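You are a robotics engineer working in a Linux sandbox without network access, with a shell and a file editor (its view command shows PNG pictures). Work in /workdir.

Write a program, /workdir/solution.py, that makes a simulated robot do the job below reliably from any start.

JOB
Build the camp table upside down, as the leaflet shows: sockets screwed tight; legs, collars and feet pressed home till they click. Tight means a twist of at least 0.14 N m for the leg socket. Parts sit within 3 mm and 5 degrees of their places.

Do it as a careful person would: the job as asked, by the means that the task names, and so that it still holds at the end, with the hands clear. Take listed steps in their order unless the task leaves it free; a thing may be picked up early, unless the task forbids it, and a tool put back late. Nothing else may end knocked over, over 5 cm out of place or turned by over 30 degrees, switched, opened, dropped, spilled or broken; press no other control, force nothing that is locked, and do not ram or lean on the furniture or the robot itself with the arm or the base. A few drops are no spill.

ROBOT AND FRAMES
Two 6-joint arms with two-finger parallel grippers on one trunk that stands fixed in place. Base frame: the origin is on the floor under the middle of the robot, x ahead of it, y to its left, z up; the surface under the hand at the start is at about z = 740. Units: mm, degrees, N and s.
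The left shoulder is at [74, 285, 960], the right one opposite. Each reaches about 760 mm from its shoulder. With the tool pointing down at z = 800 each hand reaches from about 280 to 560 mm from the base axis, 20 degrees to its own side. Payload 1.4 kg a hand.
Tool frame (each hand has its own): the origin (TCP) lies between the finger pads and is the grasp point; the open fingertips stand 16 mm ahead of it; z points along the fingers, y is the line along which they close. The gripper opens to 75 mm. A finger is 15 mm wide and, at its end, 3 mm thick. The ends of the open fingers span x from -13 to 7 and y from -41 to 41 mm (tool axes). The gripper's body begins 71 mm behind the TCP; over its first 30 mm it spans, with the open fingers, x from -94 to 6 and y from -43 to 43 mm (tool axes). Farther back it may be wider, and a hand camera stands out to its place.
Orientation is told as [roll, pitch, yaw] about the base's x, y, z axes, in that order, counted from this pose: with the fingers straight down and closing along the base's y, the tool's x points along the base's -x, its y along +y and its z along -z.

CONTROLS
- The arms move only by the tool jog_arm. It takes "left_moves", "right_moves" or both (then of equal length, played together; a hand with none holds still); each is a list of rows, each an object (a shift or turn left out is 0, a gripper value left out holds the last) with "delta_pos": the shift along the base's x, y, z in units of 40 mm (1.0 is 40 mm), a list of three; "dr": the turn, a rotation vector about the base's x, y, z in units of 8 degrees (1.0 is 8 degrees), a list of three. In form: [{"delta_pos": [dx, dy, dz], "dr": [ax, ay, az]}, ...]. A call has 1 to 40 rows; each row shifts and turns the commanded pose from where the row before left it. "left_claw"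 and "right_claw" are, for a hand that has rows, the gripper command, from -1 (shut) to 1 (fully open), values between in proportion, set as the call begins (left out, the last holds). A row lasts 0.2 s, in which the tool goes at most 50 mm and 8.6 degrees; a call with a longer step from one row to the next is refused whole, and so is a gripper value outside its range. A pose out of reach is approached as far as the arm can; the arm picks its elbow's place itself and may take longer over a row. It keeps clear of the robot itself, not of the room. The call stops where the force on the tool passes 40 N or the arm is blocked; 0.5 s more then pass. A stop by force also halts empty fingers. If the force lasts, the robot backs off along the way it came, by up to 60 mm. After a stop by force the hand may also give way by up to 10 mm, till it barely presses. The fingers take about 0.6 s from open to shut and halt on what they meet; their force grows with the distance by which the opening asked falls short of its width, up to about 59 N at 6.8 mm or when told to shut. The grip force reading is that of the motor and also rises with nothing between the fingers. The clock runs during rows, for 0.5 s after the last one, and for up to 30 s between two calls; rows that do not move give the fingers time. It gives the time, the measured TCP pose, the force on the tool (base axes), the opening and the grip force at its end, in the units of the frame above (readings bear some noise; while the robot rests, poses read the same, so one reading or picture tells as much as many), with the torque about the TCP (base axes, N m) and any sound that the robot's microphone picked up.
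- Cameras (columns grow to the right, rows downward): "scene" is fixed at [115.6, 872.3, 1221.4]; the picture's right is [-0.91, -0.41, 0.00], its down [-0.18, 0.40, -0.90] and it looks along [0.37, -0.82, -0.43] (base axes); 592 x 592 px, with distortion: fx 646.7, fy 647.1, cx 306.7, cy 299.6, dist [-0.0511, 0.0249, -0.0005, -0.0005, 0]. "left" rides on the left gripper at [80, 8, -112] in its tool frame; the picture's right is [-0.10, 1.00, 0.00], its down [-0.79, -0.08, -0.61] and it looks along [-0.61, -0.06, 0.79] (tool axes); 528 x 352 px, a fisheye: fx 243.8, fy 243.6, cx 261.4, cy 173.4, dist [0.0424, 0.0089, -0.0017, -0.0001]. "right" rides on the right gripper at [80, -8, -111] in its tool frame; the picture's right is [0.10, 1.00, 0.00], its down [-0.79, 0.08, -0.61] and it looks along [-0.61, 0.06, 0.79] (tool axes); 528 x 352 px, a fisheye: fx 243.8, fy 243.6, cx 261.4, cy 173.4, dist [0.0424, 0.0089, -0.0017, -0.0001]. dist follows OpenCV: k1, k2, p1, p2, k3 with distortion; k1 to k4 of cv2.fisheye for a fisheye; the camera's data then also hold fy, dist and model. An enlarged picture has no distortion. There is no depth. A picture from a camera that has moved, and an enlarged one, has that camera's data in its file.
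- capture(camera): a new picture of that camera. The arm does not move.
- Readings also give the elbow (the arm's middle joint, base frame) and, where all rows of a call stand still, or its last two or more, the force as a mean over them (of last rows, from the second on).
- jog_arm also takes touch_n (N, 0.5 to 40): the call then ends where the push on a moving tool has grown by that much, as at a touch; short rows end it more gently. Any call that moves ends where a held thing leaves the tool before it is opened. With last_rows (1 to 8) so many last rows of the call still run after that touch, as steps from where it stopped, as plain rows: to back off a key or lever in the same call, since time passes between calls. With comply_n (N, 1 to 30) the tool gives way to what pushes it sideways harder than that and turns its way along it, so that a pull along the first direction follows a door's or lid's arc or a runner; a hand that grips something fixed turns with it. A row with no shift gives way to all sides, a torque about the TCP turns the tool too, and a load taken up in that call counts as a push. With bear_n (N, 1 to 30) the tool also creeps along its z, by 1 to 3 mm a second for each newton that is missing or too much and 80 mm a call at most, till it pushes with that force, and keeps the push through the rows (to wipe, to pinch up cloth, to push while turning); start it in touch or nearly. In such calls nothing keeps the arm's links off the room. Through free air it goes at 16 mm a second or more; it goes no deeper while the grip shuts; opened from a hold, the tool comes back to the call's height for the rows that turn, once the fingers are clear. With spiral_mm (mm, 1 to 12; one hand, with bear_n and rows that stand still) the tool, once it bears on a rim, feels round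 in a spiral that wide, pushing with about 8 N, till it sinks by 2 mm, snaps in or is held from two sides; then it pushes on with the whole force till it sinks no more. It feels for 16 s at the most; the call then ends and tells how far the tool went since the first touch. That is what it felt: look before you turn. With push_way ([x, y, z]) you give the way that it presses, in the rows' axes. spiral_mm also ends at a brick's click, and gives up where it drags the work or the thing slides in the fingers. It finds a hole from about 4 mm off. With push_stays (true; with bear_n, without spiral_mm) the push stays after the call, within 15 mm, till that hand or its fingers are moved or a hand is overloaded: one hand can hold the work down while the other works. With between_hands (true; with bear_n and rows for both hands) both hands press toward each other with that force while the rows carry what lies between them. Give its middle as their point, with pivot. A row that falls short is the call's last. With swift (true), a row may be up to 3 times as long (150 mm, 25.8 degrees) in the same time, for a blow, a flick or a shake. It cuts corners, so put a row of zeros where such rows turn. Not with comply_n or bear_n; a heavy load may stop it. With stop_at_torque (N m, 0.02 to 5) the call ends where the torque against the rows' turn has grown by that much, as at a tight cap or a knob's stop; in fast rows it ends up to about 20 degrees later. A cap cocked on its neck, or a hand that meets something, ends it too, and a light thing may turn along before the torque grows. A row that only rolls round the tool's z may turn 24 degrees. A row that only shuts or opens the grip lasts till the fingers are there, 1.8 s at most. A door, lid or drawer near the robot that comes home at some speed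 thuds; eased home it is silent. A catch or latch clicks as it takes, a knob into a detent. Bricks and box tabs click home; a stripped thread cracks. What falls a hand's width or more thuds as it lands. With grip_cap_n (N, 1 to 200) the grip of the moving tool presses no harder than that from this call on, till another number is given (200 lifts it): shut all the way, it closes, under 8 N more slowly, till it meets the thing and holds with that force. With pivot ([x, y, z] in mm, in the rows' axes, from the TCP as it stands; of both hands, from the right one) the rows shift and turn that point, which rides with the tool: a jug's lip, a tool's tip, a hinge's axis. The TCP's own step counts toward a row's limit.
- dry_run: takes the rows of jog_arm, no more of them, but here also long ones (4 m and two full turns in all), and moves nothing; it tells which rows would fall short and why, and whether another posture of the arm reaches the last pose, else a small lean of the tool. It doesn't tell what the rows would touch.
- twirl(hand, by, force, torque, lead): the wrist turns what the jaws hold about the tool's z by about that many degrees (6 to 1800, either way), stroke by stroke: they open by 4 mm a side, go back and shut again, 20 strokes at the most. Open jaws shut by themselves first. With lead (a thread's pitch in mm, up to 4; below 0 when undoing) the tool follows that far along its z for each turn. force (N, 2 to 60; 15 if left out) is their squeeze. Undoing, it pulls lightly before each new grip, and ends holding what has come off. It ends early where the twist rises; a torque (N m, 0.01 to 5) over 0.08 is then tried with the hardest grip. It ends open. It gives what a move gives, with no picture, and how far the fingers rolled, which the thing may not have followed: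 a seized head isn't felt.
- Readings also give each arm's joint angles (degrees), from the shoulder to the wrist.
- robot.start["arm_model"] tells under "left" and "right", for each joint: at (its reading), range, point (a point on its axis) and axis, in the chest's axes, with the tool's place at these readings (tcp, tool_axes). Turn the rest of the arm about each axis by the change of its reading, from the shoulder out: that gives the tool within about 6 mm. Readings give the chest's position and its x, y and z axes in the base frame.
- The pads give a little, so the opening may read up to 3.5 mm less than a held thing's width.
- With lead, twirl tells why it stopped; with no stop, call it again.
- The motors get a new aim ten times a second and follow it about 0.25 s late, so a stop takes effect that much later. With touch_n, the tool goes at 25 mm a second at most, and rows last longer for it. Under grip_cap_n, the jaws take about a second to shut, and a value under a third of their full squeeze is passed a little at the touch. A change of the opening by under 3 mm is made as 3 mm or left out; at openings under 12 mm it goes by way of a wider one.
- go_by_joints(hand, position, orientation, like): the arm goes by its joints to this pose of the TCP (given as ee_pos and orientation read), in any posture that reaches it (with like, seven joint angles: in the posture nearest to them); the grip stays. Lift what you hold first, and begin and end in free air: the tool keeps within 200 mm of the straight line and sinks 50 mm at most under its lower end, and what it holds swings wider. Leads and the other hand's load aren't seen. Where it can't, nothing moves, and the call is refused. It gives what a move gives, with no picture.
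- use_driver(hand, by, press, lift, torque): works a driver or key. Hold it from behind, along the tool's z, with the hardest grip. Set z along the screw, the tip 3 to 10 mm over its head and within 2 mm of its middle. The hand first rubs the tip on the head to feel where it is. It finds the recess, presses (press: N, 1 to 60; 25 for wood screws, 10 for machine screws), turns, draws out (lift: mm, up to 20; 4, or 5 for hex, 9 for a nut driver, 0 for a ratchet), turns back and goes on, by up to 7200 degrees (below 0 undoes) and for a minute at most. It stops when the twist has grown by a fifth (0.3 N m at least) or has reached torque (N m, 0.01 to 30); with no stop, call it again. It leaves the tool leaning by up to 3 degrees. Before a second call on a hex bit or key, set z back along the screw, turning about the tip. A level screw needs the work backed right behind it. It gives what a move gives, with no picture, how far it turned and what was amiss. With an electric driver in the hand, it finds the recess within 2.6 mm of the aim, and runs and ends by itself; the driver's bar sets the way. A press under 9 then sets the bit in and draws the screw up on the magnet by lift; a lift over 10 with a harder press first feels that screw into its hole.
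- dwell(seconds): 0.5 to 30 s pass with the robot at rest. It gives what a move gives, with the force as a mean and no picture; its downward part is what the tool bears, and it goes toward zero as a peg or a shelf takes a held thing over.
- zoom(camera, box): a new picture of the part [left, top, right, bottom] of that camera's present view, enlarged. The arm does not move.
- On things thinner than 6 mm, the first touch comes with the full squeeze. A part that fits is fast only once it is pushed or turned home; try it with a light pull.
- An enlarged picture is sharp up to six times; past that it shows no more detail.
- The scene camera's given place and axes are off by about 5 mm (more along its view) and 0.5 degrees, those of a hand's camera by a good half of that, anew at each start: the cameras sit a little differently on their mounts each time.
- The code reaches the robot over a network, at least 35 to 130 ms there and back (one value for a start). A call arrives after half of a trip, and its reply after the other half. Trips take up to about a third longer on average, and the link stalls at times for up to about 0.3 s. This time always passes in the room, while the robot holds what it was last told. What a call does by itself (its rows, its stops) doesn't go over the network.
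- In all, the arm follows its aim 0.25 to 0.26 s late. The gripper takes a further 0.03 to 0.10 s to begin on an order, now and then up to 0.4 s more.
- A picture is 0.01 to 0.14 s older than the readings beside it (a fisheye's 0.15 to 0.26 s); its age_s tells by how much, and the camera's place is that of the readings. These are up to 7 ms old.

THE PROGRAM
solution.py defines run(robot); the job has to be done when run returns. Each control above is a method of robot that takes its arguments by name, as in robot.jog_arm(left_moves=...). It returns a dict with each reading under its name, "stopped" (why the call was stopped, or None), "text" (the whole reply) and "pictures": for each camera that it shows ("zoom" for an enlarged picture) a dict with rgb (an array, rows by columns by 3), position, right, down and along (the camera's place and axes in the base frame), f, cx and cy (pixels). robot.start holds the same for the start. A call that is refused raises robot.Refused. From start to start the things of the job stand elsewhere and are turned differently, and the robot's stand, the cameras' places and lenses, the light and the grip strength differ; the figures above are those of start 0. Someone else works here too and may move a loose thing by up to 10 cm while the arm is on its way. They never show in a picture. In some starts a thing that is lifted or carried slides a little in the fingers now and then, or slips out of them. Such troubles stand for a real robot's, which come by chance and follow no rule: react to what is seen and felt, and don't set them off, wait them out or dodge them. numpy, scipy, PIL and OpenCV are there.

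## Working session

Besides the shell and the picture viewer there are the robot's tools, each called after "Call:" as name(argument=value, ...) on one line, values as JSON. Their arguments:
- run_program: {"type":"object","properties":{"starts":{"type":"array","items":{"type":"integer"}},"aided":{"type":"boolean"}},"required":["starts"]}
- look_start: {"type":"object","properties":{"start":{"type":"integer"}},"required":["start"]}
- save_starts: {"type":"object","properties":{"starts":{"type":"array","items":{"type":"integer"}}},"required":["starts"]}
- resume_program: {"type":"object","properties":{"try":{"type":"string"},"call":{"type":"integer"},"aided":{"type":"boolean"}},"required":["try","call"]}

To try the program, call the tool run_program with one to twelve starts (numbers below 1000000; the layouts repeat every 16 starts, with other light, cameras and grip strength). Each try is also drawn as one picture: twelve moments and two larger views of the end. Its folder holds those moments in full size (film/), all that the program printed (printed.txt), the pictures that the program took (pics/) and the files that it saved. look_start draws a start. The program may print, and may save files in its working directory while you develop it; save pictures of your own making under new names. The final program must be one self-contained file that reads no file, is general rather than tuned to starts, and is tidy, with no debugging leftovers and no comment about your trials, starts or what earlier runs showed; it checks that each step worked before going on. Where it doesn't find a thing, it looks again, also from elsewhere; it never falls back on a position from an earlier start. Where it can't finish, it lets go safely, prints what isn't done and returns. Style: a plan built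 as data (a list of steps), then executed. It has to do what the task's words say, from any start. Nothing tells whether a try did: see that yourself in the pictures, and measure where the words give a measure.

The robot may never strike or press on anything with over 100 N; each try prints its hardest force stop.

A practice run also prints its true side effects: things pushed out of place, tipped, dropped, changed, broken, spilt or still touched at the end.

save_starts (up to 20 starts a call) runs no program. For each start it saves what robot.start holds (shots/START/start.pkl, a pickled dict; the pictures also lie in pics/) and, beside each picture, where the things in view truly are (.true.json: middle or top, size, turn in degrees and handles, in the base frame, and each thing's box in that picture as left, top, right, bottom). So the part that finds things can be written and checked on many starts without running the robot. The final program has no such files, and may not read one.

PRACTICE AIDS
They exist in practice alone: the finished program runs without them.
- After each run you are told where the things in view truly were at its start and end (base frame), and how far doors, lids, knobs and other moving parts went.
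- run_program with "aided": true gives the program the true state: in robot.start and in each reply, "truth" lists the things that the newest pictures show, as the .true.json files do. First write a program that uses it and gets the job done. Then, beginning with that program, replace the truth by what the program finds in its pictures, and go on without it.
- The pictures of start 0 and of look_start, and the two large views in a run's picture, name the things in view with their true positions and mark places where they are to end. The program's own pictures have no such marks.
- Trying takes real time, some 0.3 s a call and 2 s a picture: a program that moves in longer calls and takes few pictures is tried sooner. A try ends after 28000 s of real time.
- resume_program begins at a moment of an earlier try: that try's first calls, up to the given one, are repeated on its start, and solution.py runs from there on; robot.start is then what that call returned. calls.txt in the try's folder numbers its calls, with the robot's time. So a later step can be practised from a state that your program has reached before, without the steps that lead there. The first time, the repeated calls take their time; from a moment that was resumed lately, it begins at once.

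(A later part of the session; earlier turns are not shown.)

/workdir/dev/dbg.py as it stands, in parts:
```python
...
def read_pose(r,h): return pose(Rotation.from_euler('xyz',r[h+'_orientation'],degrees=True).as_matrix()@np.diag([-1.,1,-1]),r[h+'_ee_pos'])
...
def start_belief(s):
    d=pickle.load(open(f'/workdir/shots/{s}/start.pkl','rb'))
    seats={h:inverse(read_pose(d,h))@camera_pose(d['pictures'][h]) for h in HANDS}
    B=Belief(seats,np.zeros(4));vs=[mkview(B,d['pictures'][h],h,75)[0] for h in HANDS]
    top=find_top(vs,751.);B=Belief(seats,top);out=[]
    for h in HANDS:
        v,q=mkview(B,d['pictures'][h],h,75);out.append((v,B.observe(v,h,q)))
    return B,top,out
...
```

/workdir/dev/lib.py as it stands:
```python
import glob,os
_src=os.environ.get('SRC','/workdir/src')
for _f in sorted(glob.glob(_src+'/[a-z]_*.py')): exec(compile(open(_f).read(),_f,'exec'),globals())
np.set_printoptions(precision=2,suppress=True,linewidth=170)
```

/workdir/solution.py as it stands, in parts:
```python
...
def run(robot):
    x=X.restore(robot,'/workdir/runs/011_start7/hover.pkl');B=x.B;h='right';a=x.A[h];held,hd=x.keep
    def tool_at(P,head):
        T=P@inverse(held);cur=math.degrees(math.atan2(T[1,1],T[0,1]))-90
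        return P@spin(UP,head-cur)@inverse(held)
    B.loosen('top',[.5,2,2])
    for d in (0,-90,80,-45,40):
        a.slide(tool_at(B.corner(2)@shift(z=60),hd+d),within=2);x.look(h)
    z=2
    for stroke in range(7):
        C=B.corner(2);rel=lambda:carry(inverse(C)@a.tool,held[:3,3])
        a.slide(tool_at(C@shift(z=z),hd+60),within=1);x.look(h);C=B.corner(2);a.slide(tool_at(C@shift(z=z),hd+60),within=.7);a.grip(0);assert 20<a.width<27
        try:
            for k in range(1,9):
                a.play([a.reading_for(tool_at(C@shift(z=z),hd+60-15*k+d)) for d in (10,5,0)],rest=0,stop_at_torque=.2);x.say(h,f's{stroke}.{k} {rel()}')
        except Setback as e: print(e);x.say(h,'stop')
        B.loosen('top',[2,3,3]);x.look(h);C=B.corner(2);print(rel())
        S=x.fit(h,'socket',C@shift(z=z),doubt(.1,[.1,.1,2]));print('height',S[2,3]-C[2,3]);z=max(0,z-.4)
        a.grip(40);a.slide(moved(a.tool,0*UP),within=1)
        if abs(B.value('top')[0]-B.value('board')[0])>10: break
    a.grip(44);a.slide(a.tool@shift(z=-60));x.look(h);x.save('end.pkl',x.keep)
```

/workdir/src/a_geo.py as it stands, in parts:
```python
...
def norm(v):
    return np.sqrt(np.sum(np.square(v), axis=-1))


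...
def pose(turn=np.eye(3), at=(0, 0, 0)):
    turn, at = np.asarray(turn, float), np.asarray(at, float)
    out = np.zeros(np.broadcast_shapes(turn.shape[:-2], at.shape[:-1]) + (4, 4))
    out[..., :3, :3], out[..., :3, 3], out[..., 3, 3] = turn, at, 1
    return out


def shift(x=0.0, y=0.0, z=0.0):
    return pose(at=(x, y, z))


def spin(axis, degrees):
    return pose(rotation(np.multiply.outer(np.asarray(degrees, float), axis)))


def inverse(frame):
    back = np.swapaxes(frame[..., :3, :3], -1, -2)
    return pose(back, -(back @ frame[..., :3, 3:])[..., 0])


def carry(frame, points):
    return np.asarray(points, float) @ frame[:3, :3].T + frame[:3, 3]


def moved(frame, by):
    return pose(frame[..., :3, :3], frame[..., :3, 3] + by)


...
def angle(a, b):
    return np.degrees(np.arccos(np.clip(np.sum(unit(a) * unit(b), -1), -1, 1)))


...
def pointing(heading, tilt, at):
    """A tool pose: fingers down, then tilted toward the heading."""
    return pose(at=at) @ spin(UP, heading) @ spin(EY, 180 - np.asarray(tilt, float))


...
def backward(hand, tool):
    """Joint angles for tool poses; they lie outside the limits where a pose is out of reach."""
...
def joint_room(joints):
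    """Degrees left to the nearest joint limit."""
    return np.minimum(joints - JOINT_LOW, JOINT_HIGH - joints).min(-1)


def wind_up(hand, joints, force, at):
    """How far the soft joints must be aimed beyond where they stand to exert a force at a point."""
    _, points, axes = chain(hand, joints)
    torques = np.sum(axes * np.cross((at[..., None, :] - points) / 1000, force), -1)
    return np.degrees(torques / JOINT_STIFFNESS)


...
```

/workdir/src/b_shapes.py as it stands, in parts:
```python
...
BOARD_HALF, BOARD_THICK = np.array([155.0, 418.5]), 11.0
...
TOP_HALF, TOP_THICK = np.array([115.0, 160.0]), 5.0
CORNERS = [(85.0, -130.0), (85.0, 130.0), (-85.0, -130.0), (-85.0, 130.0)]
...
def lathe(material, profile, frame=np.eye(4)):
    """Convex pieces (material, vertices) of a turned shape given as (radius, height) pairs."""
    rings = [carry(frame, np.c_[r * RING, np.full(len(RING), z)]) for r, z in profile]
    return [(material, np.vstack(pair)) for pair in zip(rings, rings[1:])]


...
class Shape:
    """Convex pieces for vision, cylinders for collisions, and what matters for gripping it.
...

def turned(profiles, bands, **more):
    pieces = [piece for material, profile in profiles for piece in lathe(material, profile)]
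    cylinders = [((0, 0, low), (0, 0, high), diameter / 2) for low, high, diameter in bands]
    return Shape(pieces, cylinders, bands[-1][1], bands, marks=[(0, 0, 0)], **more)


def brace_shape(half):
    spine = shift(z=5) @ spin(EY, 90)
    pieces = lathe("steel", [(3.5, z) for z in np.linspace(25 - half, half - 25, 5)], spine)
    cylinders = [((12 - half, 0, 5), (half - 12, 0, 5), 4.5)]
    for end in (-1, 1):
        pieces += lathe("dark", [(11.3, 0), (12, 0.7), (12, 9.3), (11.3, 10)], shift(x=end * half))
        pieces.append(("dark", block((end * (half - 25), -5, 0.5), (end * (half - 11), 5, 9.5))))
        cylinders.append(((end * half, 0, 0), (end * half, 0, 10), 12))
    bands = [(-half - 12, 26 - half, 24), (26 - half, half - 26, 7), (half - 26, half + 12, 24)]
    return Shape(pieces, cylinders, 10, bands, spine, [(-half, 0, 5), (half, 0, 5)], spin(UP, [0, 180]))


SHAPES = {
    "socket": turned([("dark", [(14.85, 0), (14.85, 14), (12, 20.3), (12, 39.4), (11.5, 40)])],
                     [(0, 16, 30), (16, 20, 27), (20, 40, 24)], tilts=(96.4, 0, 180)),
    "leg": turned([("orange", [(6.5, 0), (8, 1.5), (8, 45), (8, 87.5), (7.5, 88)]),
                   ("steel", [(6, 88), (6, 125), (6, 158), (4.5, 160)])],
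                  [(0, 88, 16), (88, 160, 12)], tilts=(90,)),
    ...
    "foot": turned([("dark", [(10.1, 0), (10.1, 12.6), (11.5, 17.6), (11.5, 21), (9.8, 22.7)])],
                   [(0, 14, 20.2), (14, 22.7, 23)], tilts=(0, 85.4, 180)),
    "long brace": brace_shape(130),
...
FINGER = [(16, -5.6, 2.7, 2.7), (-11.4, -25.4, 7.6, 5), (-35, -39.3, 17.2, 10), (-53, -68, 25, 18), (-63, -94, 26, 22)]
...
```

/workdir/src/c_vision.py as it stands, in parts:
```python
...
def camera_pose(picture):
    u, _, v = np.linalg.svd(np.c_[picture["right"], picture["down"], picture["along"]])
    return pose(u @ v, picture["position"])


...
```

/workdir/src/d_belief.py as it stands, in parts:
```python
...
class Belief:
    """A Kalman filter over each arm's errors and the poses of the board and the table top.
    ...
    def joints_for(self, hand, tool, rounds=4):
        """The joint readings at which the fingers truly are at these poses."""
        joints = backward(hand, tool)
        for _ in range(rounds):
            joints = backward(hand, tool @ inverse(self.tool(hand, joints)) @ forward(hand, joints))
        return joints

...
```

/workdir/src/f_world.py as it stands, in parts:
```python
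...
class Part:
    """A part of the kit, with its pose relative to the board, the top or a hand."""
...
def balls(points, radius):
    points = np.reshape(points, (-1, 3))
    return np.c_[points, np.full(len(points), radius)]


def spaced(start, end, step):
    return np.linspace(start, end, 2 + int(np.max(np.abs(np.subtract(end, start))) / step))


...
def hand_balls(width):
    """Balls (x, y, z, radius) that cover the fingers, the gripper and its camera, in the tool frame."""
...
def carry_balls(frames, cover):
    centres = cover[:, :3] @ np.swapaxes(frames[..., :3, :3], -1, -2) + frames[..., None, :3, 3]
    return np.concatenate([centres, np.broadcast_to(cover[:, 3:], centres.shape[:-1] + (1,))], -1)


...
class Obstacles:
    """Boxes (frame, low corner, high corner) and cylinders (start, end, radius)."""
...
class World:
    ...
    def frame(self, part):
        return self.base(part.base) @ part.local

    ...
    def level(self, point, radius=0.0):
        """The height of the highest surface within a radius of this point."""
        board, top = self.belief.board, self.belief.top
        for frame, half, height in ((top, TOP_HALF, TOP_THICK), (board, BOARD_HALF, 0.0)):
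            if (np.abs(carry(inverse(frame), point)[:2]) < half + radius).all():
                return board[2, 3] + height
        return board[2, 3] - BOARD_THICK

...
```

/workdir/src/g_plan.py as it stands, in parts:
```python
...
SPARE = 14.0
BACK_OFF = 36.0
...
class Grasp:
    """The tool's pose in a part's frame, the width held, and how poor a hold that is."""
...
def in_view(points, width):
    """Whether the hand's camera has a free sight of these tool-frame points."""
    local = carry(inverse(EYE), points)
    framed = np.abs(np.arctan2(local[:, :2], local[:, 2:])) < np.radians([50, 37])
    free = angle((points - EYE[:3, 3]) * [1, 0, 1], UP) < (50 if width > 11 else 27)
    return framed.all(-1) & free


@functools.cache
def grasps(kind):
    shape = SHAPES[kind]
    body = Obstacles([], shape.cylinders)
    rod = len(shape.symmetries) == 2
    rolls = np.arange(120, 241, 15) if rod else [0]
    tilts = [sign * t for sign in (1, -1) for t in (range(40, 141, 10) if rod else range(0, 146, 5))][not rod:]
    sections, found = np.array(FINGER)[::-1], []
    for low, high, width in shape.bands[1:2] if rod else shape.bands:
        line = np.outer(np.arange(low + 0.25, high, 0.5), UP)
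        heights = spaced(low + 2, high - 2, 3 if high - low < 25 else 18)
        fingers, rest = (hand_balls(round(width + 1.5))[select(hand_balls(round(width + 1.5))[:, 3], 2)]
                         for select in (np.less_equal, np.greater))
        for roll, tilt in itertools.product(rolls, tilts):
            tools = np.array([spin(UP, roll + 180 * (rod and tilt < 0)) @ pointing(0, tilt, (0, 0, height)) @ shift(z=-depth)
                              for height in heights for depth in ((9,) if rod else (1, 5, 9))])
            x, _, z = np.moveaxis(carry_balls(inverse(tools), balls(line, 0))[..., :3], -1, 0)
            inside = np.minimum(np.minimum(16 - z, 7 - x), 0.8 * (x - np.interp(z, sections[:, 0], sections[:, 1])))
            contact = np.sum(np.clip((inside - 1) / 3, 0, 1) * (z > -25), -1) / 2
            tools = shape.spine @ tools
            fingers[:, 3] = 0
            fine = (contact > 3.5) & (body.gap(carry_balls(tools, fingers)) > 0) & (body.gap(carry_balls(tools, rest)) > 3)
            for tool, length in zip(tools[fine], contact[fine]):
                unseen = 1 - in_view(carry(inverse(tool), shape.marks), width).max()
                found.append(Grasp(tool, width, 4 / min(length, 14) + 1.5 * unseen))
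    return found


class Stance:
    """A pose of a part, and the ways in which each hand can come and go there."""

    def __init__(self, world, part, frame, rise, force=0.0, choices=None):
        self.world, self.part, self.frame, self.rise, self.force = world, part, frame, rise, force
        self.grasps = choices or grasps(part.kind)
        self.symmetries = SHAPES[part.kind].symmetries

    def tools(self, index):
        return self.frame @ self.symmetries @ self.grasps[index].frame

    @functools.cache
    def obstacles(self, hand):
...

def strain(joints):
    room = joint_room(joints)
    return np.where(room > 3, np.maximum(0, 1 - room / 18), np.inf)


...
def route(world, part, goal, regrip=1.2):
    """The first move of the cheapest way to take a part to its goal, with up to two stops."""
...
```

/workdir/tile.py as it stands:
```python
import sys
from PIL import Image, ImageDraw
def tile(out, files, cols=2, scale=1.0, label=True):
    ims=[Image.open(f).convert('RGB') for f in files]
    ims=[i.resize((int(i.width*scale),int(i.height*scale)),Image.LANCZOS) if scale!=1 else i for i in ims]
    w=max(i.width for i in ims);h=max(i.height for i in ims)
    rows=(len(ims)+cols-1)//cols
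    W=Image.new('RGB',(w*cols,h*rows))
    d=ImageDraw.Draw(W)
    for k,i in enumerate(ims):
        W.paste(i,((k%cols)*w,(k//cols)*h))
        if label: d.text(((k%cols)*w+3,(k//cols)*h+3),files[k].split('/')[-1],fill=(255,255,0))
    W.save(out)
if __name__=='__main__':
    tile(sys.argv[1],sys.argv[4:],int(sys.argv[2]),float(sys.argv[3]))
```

Call:
resume_program(try="runs/011_start7", call=175)

```text
start 7: the program crashed; ended at 235 s after 30 calls; force stops 0; side effects: ct socket is still touched; picture: runs/012_start7/film.png
truly, at the start (base frame, mm): long brace middle [535.0, 335.0, 763.0], turned 0.0 degrees; short brace middle [535.0, 219.0, 763.0], turned 0.0 degrees; long brace middle [535.0, 277.0, 763.0], turned 0.0 degrees; short brace middle [535.0, 161.0, 763.0], turned 0.0 degrees; leg socket middle [565.0, -507.0, 754.0], turned 122.0 degrees; table leg middle [650.0, -262.0, 831.0], turned -90.0 degrees; lock collar middle [492.0, -247.0, 757.0], turned 143.0 degrees; rubber foot middle [542.0, -251.0, 762.0], turned -130.0 degrees; leg socket middle [341.0, -123.0, 760.0], turned -165.0 degrees; table leg middle [650.0, -319.0, 831.0], turned -90.0 degrees; lock collar middle [378.0, -238.0, 757.0], turned -111.0 degrees; rubber foot middle [617.0, -314.0, 762.0], turned 3.0 degrees; leg socket middle [356.0, -310.0, 754.0], turned 74.0 degrees; table leg middle [650.0, -376.0, 831.0], turned -90.0 degrees; lock collar middle [486.0, -398.0, 757.0], turned -3.0 degrees; rubber foot middle [565.0, -376.0, 762.0], turned -90.0 degrees
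truly, at the end (base frame, mm): long brace middle [535.0, 335.0, 763.0], turned 0.0 degrees; short brace middle [535.0, 219.0, 763.0], turned 0.0 degrees; long brace middle [535.0, 277.0, 763.0], turned 0.0 degrees; short brace middle [535.0, 161.0, 763.0], turned 0.0 degrees; leg socket middle [565.0, -507.0, 754.0], turned 122.0 degrees; table leg middle [650.0, -262.0, 831.0], turned -90.0 degrees; lock collar middle [492.0, -247.0, 757.0], turned 143.0 degrees; rubber foot middle [542.0, -251.0, 762.0], turned -130.0 degrees; leg socket middle [448.0, -181.0, 778.0], turned 57.0 degrees; table leg middle [650.0, -319.0, 831.0], turned -90.0 degrees; lock collar middle [378.0, -238.0, 757.0], turned -111.0 degrees; rubber foot middle [617.0, -314.0, 762.0], turned 3.0 degrees; leg socket middle [356.0, -310.0, 754.0], turned 74.0 degrees; table leg middle [650.0, -376.0, 831.0], turned -90.0 degrees; lock collar middle [486.0, -398.0, 757.0], turned -3.0 degrees; rubber foot middle [565.0, -376.0, 762.0], turned -90.0 degrees
Traceback (most recent call last):
  File "solution.py", line 21, in run
    S=x.fit(h,'socket',C@shift(z=z),doubt(.1,[.1,.1,2]));print('height',S[2,3]-C[2,3]);z=max(0,z-.4)
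  File "/workdir/dev/xp.py", line 28, in fit
    a=s.A[h];P=SHAPES[kind].pieces;v=a.zoom(carry(F,np.vstack([p for _,p in P])[::7] if pts is None else pts),14)
                                     ~~~~~~^^^^^^^^^^^^^^^^^^^^^^^^^^^^^^^^^^^^^^^^^^^^^^^^^^^^^^^^^^^^^^^^^^^^^^
  File "/workdir/src/e_arm.py", line 114, in zoom
    wide = self.robot.start["pictures"][self.hand]
           ~~~~~~~~~~~~~~~~~~~~~~~~~~~~^^^^^^^^^^^
KeyError: 'right'
```

```bash
cd /workdir; cut -c1-200 runs/012_start7/out.txt; sed -i "s|^    x=X.restore|    robot.start['pictures']=pickle.load(open('/workdir/shots/7/start.pkl','rb'))['pictures']\n    x=X.restore|" solution.py
```

```text
look right 0.79 [ -1.53 533.85 -62.62 751.04] [ -1.7  533.16 -60.88]
look right 0.8 [ -1.64 532.88 -63.63 750.85] [ -1.76 532.37 -62.12]
look right 0.78 [ -1.71 532.51 -63.55 750.99] [ -1.84 532.25 -61.95]
look right 0.84 [ -1.74 532.46 -63.42 751.05] [ -1.88 532.19 -62.  ]
look right 0.77 [ -1.73 532.36 -63.45 751.08] [ -1.88 532.09 -61.95]
look right 0.87 [ -1.72 532.33 -63.33 751.08] [ -1.87 532.11 -61.82]
s0.1 [-1.53 -0.11  1.71] 226.6 [ 441.77 -189.03  794.44] lag [ 0.19 -0.15 -0.71  1.47 -0.06  0.36] F [1.5, -0.5, 0.2] M [0.08, 0.26, 0.07] w 24.3 49.7
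s0.2 [-2.06  0.31  1.49] 227.8 [ 441.25 -188.85  794.22] lag [-0.1  -0.2  -0.68  1.95 -0.31  0.56] F [-0.1, 0.7, 0.7] M [-0.07, 0.03, 0.02] w 24.3 50.2
s0.3 [-2.71 -0.01  1.25] 229.0 [ 440.65 -189.18  793.97] lag [-0.07 -0.38 -0.53  2.5  -0.01  0.85] F [-1.7, 0.5, 0.0] M [-0.04, -0.05, 0.08] w 24.3 50.1
s0.4 [-2.46  0.14  1.2 ] 230.2 [ 440.85 -189.    793.92] lag [ 0.06 -0.4  -0.56  2.25 -0.23  0.91] F [-2.1, -1.0, 0.8] M [-0.02, -0.12, 0.06] w 24.3 49.8
s0.5 [-1.14  0.38  1.59] 231.5 [ 441.88 -188.83  794.32] lag [ 0.05 -0.04 -0.68  1.11 -0.45  0.44] F [1.5, 1.1, 0.5] M [0.01, -0.03, 0.04] w 24.3 50.0
s0.6 [-0.79  0.45  1.48] 232.7 [ 442.08 -188.83  794.2 ] lag [-0.05  0.09 -0.61  0.81 -0.45  0.53] F [2.0, 0.7, 1.6] M [-0.05, 0.12, 0.06] w 24.3 50.3
s0.7 [-1.25  0.48  1.37] 233.9 [ 441.66 -188.73  794.1 ] lag [ 0.03 -0.1  -0.4   1.18 -0.53  0.67] F [-1.5, -0.2, -0.4] M [0.0, -0.08, 0.08] w 24.3 49.7
s0.8 [-0.65  0.71  1.47] 235.1 [ 442.02 -188.46  794.19] lag [ 0.05  0.18 -0.4   0.74 -0.77  0.53] F [-0.6, 1.2, 0.8] M [-0.31, 0.26, 0.08] w 24.3 50.3
look right 0.81 [ -1.7  532.21 -63.18 751.12] [ -2.2  530.92 -61.55]
[0.63 0.95 1.95]
```

Call:
resume_program(try="runs/011_start7", call=175)

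```text
start 7: the program ran to its end; ended at 354 s after 154 calls; force stops 0; side effects: none; picture: runs/013_start7/film.png
truly, at the start (base frame, mm): long brace middle [535.0, 335.0, 763.0], turned 0.0 degrees; short brace middle [535.0, 219.0, 763.0], turned 0.0 degrees; long brace middle [535.0, 277.0, 763.0], turned 0.0 degrees; short brace middle [535.0, 161.0, 763.0], turned 0.0 degrees; leg socket middle [565.0, -507.0, 754.0], turned 122.0 degrees; table leg middle [650.0, -262.0, 831.0], turned -90.0 degrees; lock collar middle [492.0, -247.0, 757.0], turned 143.0 degrees; rubber foot middle [542.0, -251.0, 762.0], turned -130.0 degrees; leg socket middle [341.0, -123.0, 760.0], turned -165.0 degrees; table leg middle [650.0, -319.0, 831.0], turned -90.0 degrees; lock collar middle [378.0, -238.0, 757.0], turned -111.0 degrees; rubber foot middle [617.0, -314.0, 762.0], turned 3.0 degrees; leg socket middle [356.0, -310.0, 754.0], turned 74.0 degrees; table leg middle [650.0, -376.0, 831.0], turned -90.0 degrees; lock collar middle [486.0, -398.0, 757.0], turned -3.0 degrees; rubber foot middle [565.0, -376.0, 762.0], turned -90.0 degrees
truly, at the end (base frame, mm): long brace middle [535.0, 335.0, 763.0], turned 0.0 degrees; short brace middle [535.0, 219.0, 763.0], turned 0.0 degrees; long brace middle [535.0, 277.0, 763.0], turned 0.0 degrees; short brace middle [535.0, 161.0, 763.0], turned 0.0 degrees; leg socket middle [565.0, -507.0, 754.0], turned 122.0 degrees; table leg middle [650.0, -262.0, 831.0], turned -90.0 degrees; lock collar middle [492.0, -247.0, 757.0], turned 143.0 degrees; rubber foot middle [542.0, -251.0, 762.0], turned -130.0 degrees; leg socket middle [447.0, -175.0, 777.0], turned 171.0 degrees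; table leg middle [650.0, -319.0, 831.0], turned -90.0 degrees; lock collar middle [378.0, -238.0, 757.0], turned -111.0 degrees; rubber foot middle [617.0, -314.0, 762.0], turned 3.0 degrees; leg socket middle [356.0, -310.0, 754.0], turned 74.0 degrees; table leg middle [650.0, -376.0, 831.0], turned -90.0 degrees; lock collar middle [486.0, -398.0, 757.0], turned -3.0 degrees; rubber foot middle [565.0, -376.0, 762.0], turned -90.0 degrees
```

```bash
cd /workdir; tail -n +16 runs/013_start7/out.txt | cut -c1-260 | awk 'NR<4 || NR>28'
```

```text
[0.24 1.03 2.42]
fit socket  [ 444.08 -188.07  757.38] [0. 0. 1.] 0.38 moved [-0.02  0.01  0.    0.04  0.07 -0.77]
height 1.229447400676463
height 0.5265399310995917
look right 0.88 [ -1.71 532.3  -62.72 751.19] [ -2.13 532.28 -60.59]
the right arm was stopped: stopped in row 3 (right hand): the torque grew by the amount asked; the commanded pose is now the measured one
stop 318.2 [ 441.17 -186.07  793.43] lag [0. 0. 0. 0. 0. 0.] F [3.0, 1.0, -0.7] M [0.03, 0.03, -0.1] w 24.1 50.3 stopped in row 3 (right hand): the torque grew by the amount asked; the commanded pose is now the measured one
look right 0.85 [ -1.71 532.3  -62.69 751.22] [ -4.25 535.9  -62.69]
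[-0.75 -0.14  0.31]
fit socket  [ 441.12 -186.06  758.18] [-0.  0.  1.] 0.71 moved [-0.07 -0.18 -0.   -0.37 -0.03  1.16]
height 1.9630222339654892
look right 0.85 [ -1.72 532.3  -62.77 751.19] [ -4.38 536.37 -62.49]
the right arm was stopped: stopped in row 3 (right hand): the torque grew by the amount asked; the commanded pose is now the measured one
stop 327.5 [ 440.6  -186.1   793.36] lag [0. 0. 0. 0. 0. 0.] F [0.6, 0.9, 0.6] M [0.0, -0.05, -0.09] w 24.1 50.0 stopped in row 3 (right hand): the torque grew by the amount asked; the commanded pose is now the measured one
look right 0.85 [ -1.72 532.3  -62.79 751.17] [ -5.22 537.44 -63.84]
[-0.8  -0.36  0.58]
fit socket  [ 440.53 -185.61  757.95] [-0.  0.  1.] 0.75 moved [-0.07 -0.16 -0.   -0.43 -0.05  1.38]
height 1.7802735736265731
look right 0.87 [ -1.73 532.31 -62.9  751.11] [ -5.14 537.43 -63.13]
the right arm was stopped: stopped in row 3 (right hand): the torque grew by the amount asked; the commanded pose is now the measured one
stop 335.4 [ 439.71 -185.15  792.63] lag [0. 0. 0. 0. 0. 0.] F [2.5, 2.3, 0.3] M [0.03, -0.02, -0.1] w 24.7 49.9 stopped in row 3 (right hand): the torque grew by the amount asked; the commanded pose is now the measured one
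look right 0.84 [ -1.74 532.33 -62.93 751.11] [ -7.78 541.75 -67.96]
[-1.08  0.21 -0.31]
fit socket  [ 439.18 -185.26  758.13] [-0.  0.  1.] 0.77 moved [-0.08 -0.2   0.   -0.74 -0.01  2.01]
height 2.0149781015110193
look right 0.85 [ -1.73 532.3  -62.85 750.96] [ -7.74 541.76 -67.13]
the right arm was stopped: stopped in row 3 (right hand): the torque grew by the amount asked; the commanded pose is now the measured one
stop 343.9 [ 440.62 -184.09  793.03] lag [0. 0. 0. 0. 0. 0.] F [1.3, 1.4, 1.2] M [0.03, -0.02, -0.1] w 24.5 50.2 stopped in row 3 (right hand): the torque grew by the amount asked; the commanded pose is now the measured one
look right 0.85 [ -1.73 532.31 -62.86 750.95] [-10.12 547.41 -71.27]
[-0.94  0.25  0.39]
fit socket  [ 440.12 -184.37  757.83] [-0.  0.  1.] 0.81 moved [-0.09 -0.18 -0.   -0.77 -0.06  1.89]
height 1.8861405659172306
look right 0.82 [ -1.73 532.34 -62.83 750.92] [-10.2  547.52 -71.12]
SAVED end.pkl clock 354.0
```

```bash
cd /workdir; sed -n '18,45p' runs/013_start7/out.txt | cut -c1-200; python tile.py pics/t.png 3 0.8 runs/013_start7/z07*.png runs/013_start7/film/$(ls runs/013_start7/film | tail -1) runs/013_start7/z03*.png; ls runs/013_start7/film
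```

```text
height 1.229447400676463
look right 0.84 [ -1.7  532.47 -62.92 751.17] [ -1.68 532.89 -60.52]
s1.1 [0.07 0.99 2.38] 264.6 [ 444.41 -186.95  795.19] lag [ 0.21  0.14 -0.67  0.03 -1.15 -0.78] F [2.5, 0.9, -0.1] M [0.02, 0.01, 0.06] w 23.1 50.3
s1.2 [-1.34 -0.26  1.76] 265.9 [ 443.01 -188.13  794.57] lag [ 0.35  0.02 -0.79  1.38  0.01 -0.09] F [-2.9, -2.0, -0.1] M [0.14, -0.07, 0.07] w 23.1 50.3
s1.3 [-1.85  0.52  1.7 ] 267.1 [ 442.6  -187.49  794.51] lag [ 0.22 -0.18 -0.84  1.77 -0.7  -0.02] F [-1.7, -0.7, 0.3] M [-0.06, -0.02, 0.02] w 23.0 50.3
s1.4 [-0.82  0.28  2.03] 268.4 [ 443.5  -187.67  794.84] lag [ 0.41 -0.08 -0.74  0.79 -0.56 -0.36] F [1.0, 0.5, -0.1] M [-0.01, 0.01, 0.04] w 23.0 50.0
s1.5 [-1.12  0.44  1.74] 269.6 [ 443.36 -187.6   794.55] lag [ 0.29 -0.45 -0.78  0.88 -0.65 -0.04] F [-0.9, 0.3, 0.2] M [-0.02, -0.05, 0.02] w 23.0 50.0
s1.6 [0.11 0.78 1.82] 270.8 [ 444.41 -187.24  794.63] lag [ 0.4  -0.26 -0.78 -0.25 -1.04 -0.15] F [1.1, -0.2, -0.3] M [0.25, -0.07, 0.04] w 23.0 49.9
s1.7 [0.67 0.04 2.08] 272.0 [ 444.95 -188.1   794.89] lag [ 0.22 -0.39 -0.59 -0.89 -0.15 -0.42] F [2.0, -0.2, 0.3] M [0.02, -0.03, 0.09] w 23.0 49.9
s1.8 [0.54 0.92 1.85] 273.3 [ 444.86 -186.99  794.67] lag [ 0.51 -0.5  -0.97 -0.83 -1.25 -0.16] F [1.0, -0.3, 1.0] M [0.16, -0.01, 0.04] w 23.0 50.9
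look right 0.8 [ -1.7  532.39 -62.78 751.15] [ -1.8  532.8  -59.94]
[0.51 0.78 2.2 ]
fit socket  [ 443.82 -187.16  757.2 ] [0. 0. 1.] 0.36 moved [-0.03  0.01  0.    0.05  0.05 -0.56]
height 1.0421091555355133
look right 0.85 [ -1.7  532.33 -62.81 751.16] [ -1.82 532.93 -59.72]
s2.1 [-1.82 -0.5   0.82] 293.5 [ 442.42 -187.4   793.61] lag [ 0.15 -0.21 -0.42  1.72  0.38  0.46] F [-1.5, -1.2, 0.1] M [0.08, 0.07, 0.05] w 24.5 50.1
s2.2 [-1.99 -0.64  0.66] 294.7 [ 442.24 -187.45  793.46] lag [ 0.4  -0.25 -0.73  1.89  0.36  0.65] F [-2.8, -1.3, 0.8] M [0.21, 0.06, 0.07] w 24.5 49.9
s2.3 [-2.65  0.03  0.4 ] 295.9 [ 441.73 -187.01  793.2 ] lag [ 0.1  -0.54 -0.59  2.36 -0.14  0.93] F [-4.9, -1.9, 0.1] M [-0.03, -0.15, 0.07] w 24.5 50.4
s2.4 [-1.88  1.16  1.09] 297.2 [ 442.27 -185.92  793.89] lag [ 0.13 -0.22 -0.8   1.77 -1.31  0.18] F [3.6, 0.5, 0.1] M [0.0, 0.08, 0.07] w 24.5 49.8
s2.5 [-1.1   0.13  1.26] 298.4 [ 443.01 -187.11  794.06] lag [-0.04 -0.32 -0.64  0.92 -0.12  0.  ] F [2.8, 1.3, 1.2] M [-0.12, -0.01, 0.04] w 24.5 49.9
s2.6 [-1.18  0.28  0.99] 299.6 [ 442.93 -186.98  793.79] lag [-0.07 -0.43 -0.55  0.93 -0.25  0.28] F [1.1, 0.3, 1.8] M [-0.16, -0.08, 0.08] w 24.5 50.3
s2.7 [-0.52 -0.29  0.99] 300.9 [ 443.55 -187.52  793.79] lag [ 0.02 -0.49 -1.04  0.22  0.31  0.31] F [1.8, 0.4, 1.8] M [0.01, 0.02, 0.16] w 24.5 50.2
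s2.8 [-0.59 -0.05  1.3 ] 302.1 [ 443.17 -187.25  794.1 ] lag [ 0.04 -0.07 -1.74  0.5   0.07 -0.03] F [2.1, 0.0, 1.4] M [-0.08, 0.17, 0.26] w 24.5 49.6
look right 0.78 [ -1.71 532.28 -62.73 751.19] [ -2.07 532.07 -60.51]
[0.25 1.05 1.39]
fit socket  [ 442.46 -187.35  756.71] [0. 0. 1.] 0.37 moved [-0.04  0.02  0.    0.03  0.   -0.67]
height 0.5265399310995917
look right 0.88 [ -1.71 532.3  -62.72 751.19] [ -2.13 532.28 -60.59]
00_191s.png
01_206s.png
02_218s.png
03_229s.png
04_242s.png
05_259s.png
06_273s.png
07_288s.png
08_304s.png
09_320s.png
10_337s.png
11_354s.png
```

View /workdir/runs/013_start7/film.png

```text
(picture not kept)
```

```bash
cd /workdir; python - <<'E'
p='src/b_shapes.py';s=open(p).read()
s=s.replace("""    cylinders = [((12 - half, 0, 5), (half - 12, 0, 5), 4.5)]
""","""    cylinders = [((25 - half, 0, 5), (half - 25, 0, 5), 3.5)]
""").replace("""        cylinders.append(((end * half, 0, 0), (end * half, 0, 10), 12))
    bands = [(-half - 12, 26 - half, 24), (26 - half, half - 26, 7), (half - 26, half + 12, 24)]
    return Shape(pieces, cylinders, 10, bands, spine,""","""        cylinders.append(((end * half, 0, 0), (end * half, 0, 10), 12))
        cylinders.append(((end * (half - 25), 0, 5), (end * (half - 11), 0, 5), 6))
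    return Shape(pieces, cylinders, 10, [(26 - half, half - 26, 7)], spine,""")
s=s.replace('''def turned(profiles, bands, **more):
    pieces = [piece for material, profile in profiles for piece in lathe(material, profile)]
    cylinders = [((0, 0, low), (0, 0, high), diameter / 2) for low, high, diameter in bands]
    return Shape(pieces, cylinders, bands[-1][1], bands, marks=[(0, 0, 0)], **more)''','''def turned(profiles, steps, bands=(), **more):
    pieces = [piece for material, profile in profiles for piece in lathe(material, profile)]
    cylinders = [((0, 0, low), (0, 0, high), diameter / 2) for low, high, diameter in steps]
    return Shape(pieces, cylinders, steps[-1][1], bands or steps, marks=[(0, 0, 0)], **more)''')
s=s.replace("[(0, 16, 30), (16, 20, 27), (20, 40, 24)], tilts","[(0, 16, 30), (16, 20, 27), (20, 40, 24)], [(0, 14, 30), (20, 40, 24)], tilts")
s=s.replace("[(0, 14, 20.2), (14, 22.7, 23)], tilts","[(0, 14, 20.2), (14, 22.7, 23)], [(15.5, 22, 23)], tilts")
s+='''

# Where the parts belong on the top, and how far each travels from first touch to home.
LEG_FLOOR = 14.0
SEATS = {"socket": (0, 12), "leg": (LEG_FLOOR, 40 - LEG_FLOOR), "long brace": (LEG_FLOOR + 88, 72),
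         "short brace": (LEG_FLOOR + 98, 62), "collar": (LEG_FLOOR + 108, 52), "foot": (LEG_FLOOR + 146, 14)}


def home(kind, slot):
    x, y = CORNERS[slot]
    height = TOP_THICK + SEATS[kind][0]
    if kind == "long brace":
        return shift(x, 0, height) @ spin(UP, 90)
    return shift(x * (kind != "short brace"), y, height)


'''
open(p,'w').write(s)
p='src/g_plan.py';s=open(p).read()
a=s.index("@functools.cache\ndef grasps");b=s.index("def strain")
s=s[:a]+'''@functools.cache
def grasps(kind):
    """A spread of pinches in which the fingers have a line of contact and touch nothing else."""
    shape = SHAPES[kind]
    body = Obstacles([], shape.cylinders)
    rod = len(shape.symmetries) == 2
    if rod:
        turns = [(roll + 180 * (tilt < 0), tilt) for roll in range(-60, 61, 15)
                 for tilt in (*range(40, 141, 10), *range(-140, -39, 10))]
    else:
        turns = [(0, tilt) for tilt in range(-140, 141, 10)]
    sections, found = np.array(FINGER)[::-1], []
    for low, high, width in shape.bands:
        line = balls(np.outer(np.arange(low + 0.25, high, 0.5), UP), 0)
        cover = hand_balls(round(width + 1.5))
        fingers, rest = cover[cover[:, 3] <= 2] * [1, 1, 1, 0], cover[cover[:, 3] > 2]
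        short = high - low < 25
        heights = spaced(low - 2, high + 2, 1.5) if short else spaced(low + 9, high - 9, 30)
        for roll, tilt in turns:
            tools = np.array([spin(UP, roll) @ pointing(0, tilt, (0, 0, height)) @ shift(z=-depth)
                              for height in heights for depth in ((9,) if rod else (2, 6, 9.5))])
            x, _, z = np.moveaxis(carry_balls(inverse(tools), line)[..., :3], -1, 0)
            inside = np.minimum(np.minimum(16 - z, 7 - x), 0.8 * (x - np.interp(z, sections[:, 0], sections[:, 1])))
            contact = np.sum(np.clip((inside - 1) / 3, 0, 1) * (z > -25), -1) / 2
            tools = shape.spine @ tools
            fine = (contact > 3.4) & (body.gap(carry_balls(tools, fingers)) > 0) & (body.gap(carry_balls(tools, rest)) > 3)
            tips = (tools @ shift(z=16))[:, :3, 3]
            merit = np.where(fine, np.minimum(contact, 14) - 0.01 * norm(tips - shape.middle), -np.inf)
            merit += 0.2 * np.clip(tips[:, 2] - low, -20, 20) * short
            for _ in range(4 if short else 9):
                k = merit.argmax()
                if np.isfinite(merit[k]):
                    unseen = 1 - in_view(carry(inverse(tools[k]), shape.marks), width).max()
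                    lever = norm(tools[k, :2, 3]) / 100 * rod
                    found.append(Grasp(tools[k], width, 4 / min(contact[k], 14) + 1.5 * unseen * (not rod) + lever))
                    merit[norm(tips - tips[k]) < 3.9] = -np.inf
    return found


def memo(method):
    """Keeps a method's results on its instance."""
    def kept(self, *key):
        results = self.__dict__.setdefault("results", {})
        if (method, key) not in results:
            results[method, key] = method(self, *key)
        return results[method, key]
    return kept


class Stance:
    """A pose of a part, and the ways in which each hand can come and go there."""

    def __init__(self, world, part, frame, rise, force=0.0, choices=None):
        self.world, self.part, self.frame, self.rise, self.force = world, part, frame, rise, force
        self.grasps = choices or grasps(part.kind)
        self.symmetries = SHAPES[part.kind].symmetries

    def tools(self, index):
        return self.frame @ self.symmetries @ self.grasps[index].frame

    @memo
    def obstacles(self, hand):
        return self.world.obstacles(hand, self.part)

    @memo
    def rough(self, hand):
        """A lower bound on the cost, by grasp and symmetry, from reach and height alone."""
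        tools = self.frame @ self.symmetries @ np.array([grasp.frame for grasp in self.grasps])[:, None]
        lowest = carry_balls(tools, balls([(7, 0, 16), (-5, 0, 16), (-94, 0, -63), (87, 0, -120)], 0))[..., 2]
        likely = (lowest - [0, 0, 0, 22]).min(-1) > self.world.level(self.frame[:3, 3]) - BOARD_THICK
        likely &= joint_room(backward(hand, tools)) > -12
        joints = self.world.belief.joints_for(hand, tools[likely], 2)
        pressed = joints + wind_up(hand, joints, -self.force * UP, tools[likely][:, :3, 3])
        costs = np.full(likely.shape, np.inf)
        costs[likely] = (strain(joints) + np.where(joint_room(pressed) > 0, norm(pressed - joints) / 20, 3)
                         + np.abs(joints[:, 4:] - [90, 0]).sum(-1) / 300)
        return costs

    @memo
    def exact(self, hand, index):
        """The cost of a grasp under each symmetry, with the way up and the way back checked."""
        costs, tools = self.rough(hand)[index].copy(), self.tools(index)
        least = np.full(len(costs), np.inf)
        for poses in (tools, moved(tools, self.rise * UP), tools @ shift(z=-BACK_OFF),
                      moved(tools, self.rise * UP / 2), tools @ shift(z=-BACK_OFF / 2)):
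            alive = np.flatnonzero(np.isfinite(costs))
            if len(alive):
                joints = self.world.belief.joints_for(hand, poses[alive], 2)
                gaps = self.world.gaps(self.obstacles(hand), hand, joints, self.grasps[index].width + SPARE)
                least[alive] = np.minimum(least[alive], gaps)
                costs[alive[(gaps < 1.5) | (joint_room(joints) < 2)]] = np.inf
        return costs + 0.6 * np.maximum(0, 1 - least / 10) + 1.2 * np.maximum(0, 1 - least / 4)


'''+s[b:]
open(p,'w').write(s)
E
cat > dev/fake.py <<'E'
from dbg import *
import json,glob,time
KIT={0:(435,50),1:(435,100),2:(535,0),3:(485,0),4:(535,100),5:(435,200),6:(485,50),7:(535,-50),8:(485,50),9:(385,100),10:(485,50),11:(435,0),12:(535,-50),13:(385,0),14:(385,50),15:(435,50)}
NAMES={'leg socket':'socket','lock collar':'collar','rubber foot':'foot','table leg':'leg','long brace':'long brace','short brace':'short brace'}
def truth_frame(t):
    k=NAMES[t['name']]
    return k,pose(at=t['centre'])@spin(UP,t['yaw']-90*(k not in('long brace','short brace')))@spin(EY,t['tilt'])@shift(*-SHAPES[k].middle)
class FakeArm:
    def __init__(s,h,B): s.hand,s.belief=h,B;s.joints=backward(h,pointing(0,15,MOUNT[h]+[260,50,90]))
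    @property
    def tool(s): return s.belief.tool(s.hand,s.joints)
def fake_world(s):
    d=pickle.load(open(f'/workdir/shots/{s}/start.pkl','rb'))
    seats={h:inverse(read_pose(d,h))@camera_pose(d['pictures'][h]) for h in HANDS}
    B=Belief(seats,np.array([0,*KIT[s%16],751.]));W=World(B,{h:FakeArm(h,B) for h in HANDS});seen={}
    for f in glob.glob(f'/workdir/shots/{s}/pics/*.true.json'):
        for t in json.load(open(f))['things']:
            if NAMES[t['name']] in('socket','collar','foot'): seen[tuple(t['centre'])]=truth_frame(t)
    for k,F in seen.values(): p=Part(k,'board',None);W.put(p,F);W.parts.append(p)
    return W
def describe(m):
    if m is None: return 'NONE'
    t=angle(m.pick[:3,2],-UP);g=m.grasp.frame
    return f"{m.hand[0]} cost {m.cost:.1f} picktilt {t:.0f} graspang {angle(g[:3,2],-UP):.0f} at {g[:3,3].round(0)} w{m.grasp.width}"
E
cat > dev/t8.py <<'E'
from fake import *
import sys
for k in SEATS: t=time.time();print(k,len(grasps(k)),round(time.time()-t,1),end='; ')
print()
for s in map(int,sys.argv[1:]):
    W=fake_world(s);print('start',s,KIT[s])
    for kind,slots in (('socket',(0,1,2,3)),('leg',(1,0,3,2)),('long brace',(0,2)),('short brace',(0,1)),('collar',(0,1,2,3)),('foot',(0,1,2,3))):
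        for slot in slots:
            c=[p for p in W.parts if p.kind==kind and p.slot is None]
            H=W.belief.top@home(kind,slot)
            if not c: W.parts.append(Part(kind,'top',home(kind,slot),slot));continue
            p=min(c,key=lambda p:norm(W.frame(p)[:3,3]-H[:3,3]));out=[];t=time.time()
            for n in range(4):
                goal=Stance(W,p,H,SEATS[kind][1]+14,15*(kind in('leg','collar','foot')));m=route(W,p,goal)
                out.append(describe(m))
                if m is None or m.target is goal: break
                W.put(p,m.target.frame);out.append(f'-> {m.target.frame[:3,3].round(0)} tilt {angle(m.target.frame[:3,2],UP):.0f}')
            print(' ',kind,slot,f'{time.time()-t:.1f}s',' '.join(out));W.put(p,H,'top');p.slot=slot
E
cd dev; timeout 550 python t8.py 0 7
```

```text
socket 210 1.5; leg 295 0.4; long brace 1112 1.3; short brace 684 0.9; collar 116 0.4; foot 116 0.4; 
start 0 (435, 50)
  socket 0 10.9s r cost 2.8 picktilt 36 graspang 60 at [-8.  0.  8.] w30 -> [ 360. -297.  767.] tilt 96 r cost 1.3 picktilt 36 graspang 60 at [-8.  0. 35.] w24 -> [ 370. -314.  751.] tilt 0 r cost 0.3 picktilt 10 graspang 10 at [-1.  0. 39.] w24
  socket 1 16.7s r cost 0.7 picktilt 4 graspang 100 at [-9.  0.  6.] w30 -> [425. -45. 772.] tilt 96 l cost 2.1 picktilt 36 graspang 60 at [-8.  0. 35.] w24 -> [435.  63. 756.] tilt 0 l cost 0.3 picktilt 10 graspang 10 at [-1.  0. 39.] w24
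  socket 2 4.8s r cost 1.6 picktilt 34 graspang 130 at [-7.  0.  4.] w30 -> [ 383. -282.  767.] tilt 96 r cost 1.1 picktilt 36 graspang 60 at [-8.  0. 35.] w24
  leg 1 0.4s l cost 1.1 picktilt 50 graspang 50 at [-7.  0. 85.] w16
  leg 0 0.5s r cost 0.7 picktilt 20 graspang 20 at [ -3.   0. 106.] w12
  leg 3 0.5s r cost 0.8 picktilt 30 graspang 30 at [ -3.   0. 156.] w12
  leg 2 0.2s r cost 0.5 picktilt 10 graspang 10 at [ -2.   0. 106.] w12
  long brace 0 3.6s l cost 2.1 picktilt 30 graspang 30 at [45.  0. 13.] w7
  long brace 2 0.2s l cost 1.0 picktilt 0 graspang 0 at [-14.   0.  14.] w7
  short brace 0 22.5s NONE
  short brace 1 0.3s l cost 0.7 picktilt 0 graspang 0 at [ 0.  0. 14.] w7
  collar 0 14.3s NONE
  collar 1 14.1s NONE
  collar 2 16.5s NONE
  foot 0 0.3s r cost 1.2 picktilt 20 graspang 20 at [-1.  0. 25.] w23
  foot 1 4.1s r cost 0.9 picktilt 0 graspang 0 at [-0.  0. 24.] w23 -> [ 487. -171.  751.] tilt 0 r cost 1.1 picktilt 0 graspang 0 at [-0.  0. 28.] w23 -> [435.  11. 756.] tilt 0 l cost 1.2 picktilt 20 graspang 20 at [-2.  0. 28.] w23
  foot 2 0.3s r cost 1.1 picktilt 20 graspang 20 at [-1.  0. 25.] w23
start 7 (535, -50)
  socket 0 0.2s r cost 0.3 picktilt 30 graspang 30 at [-3.  0. 39.] w24
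  socket 1 11.4s r cost 0.9 picktilt 16 graspang 80 at [-9.  0.  7.] w30 -> [ 431. -304.  767.] tilt 96 r cost 2.1 picktilt 36 graspang 60 at [-8.  0. 35.] w24 -> [ 535. -115.  756.] tilt 0 l cost 0.3 picktilt 40 graspang 40 at [-6.  0. 38.] w24
  socket 2 2.4s r cost 1.3 picktilt 11 graspang 100 at [-9.  0.  6.] w30 -> [ 496. -343.  767.] tilt 96 r cost 1.0 picktilt 36 graspang 60 at [-8.  0. 35.] w24
  leg 1 0.2s r cost 1.1 picktilt 50 graspang 50 at [-7.  0. 85.] w16
  leg 0 0.2s r cost 0.9 picktilt 40 graspang 40 at [-6.  0. 86.] w16
  leg 3 0.2s r cost 0.9 picktilt 40 graspang 40 at [-6.  0. 86.] w16
  leg 2 0.2s r cost 0.9 picktilt 40 graspang 40 at [-6.  0. 86.] w16
  long brace 0 9.9s NONE
  long brace 2 2.0s l cost 1.8 picktilt 20 graspang 20 at [44.  0. 13.] w7
  short brace 0 7.5s l cost 1.6 picktilt 0 graspang 0 at [50.  0. 14.] w7 -> [418. 171. 751.] tilt 0 r cost 1.8 picktilt 18 graspang 18 at [-52.  -2.  14.] w7
  short brace 1 1.9s l cost 1.5 picktilt 30 graspang 30 at [ 5.  0. 13.] w7
  collar 0 9.7s NONE
  collar 1 11.2s NONE
  collar 2 11.0s NONE
  foot 0 0.1s r cost 1.5 picktilt 40 graspang 40 at [-6.  0. 23.] w23
  foot 1 2.4s r cost 1.1 picktilt 20 graspang 20 at [-2.  0. 28.] w23 -> [535. -89. 756.] tilt 0 l cost 1.8 picktilt 50 graspang 50 at [-5.  0. 23.] w23
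  foot 2 0.2s r cost 1.1 picktilt 10 graspang 10 at [-2.  0. 24.] w23
```

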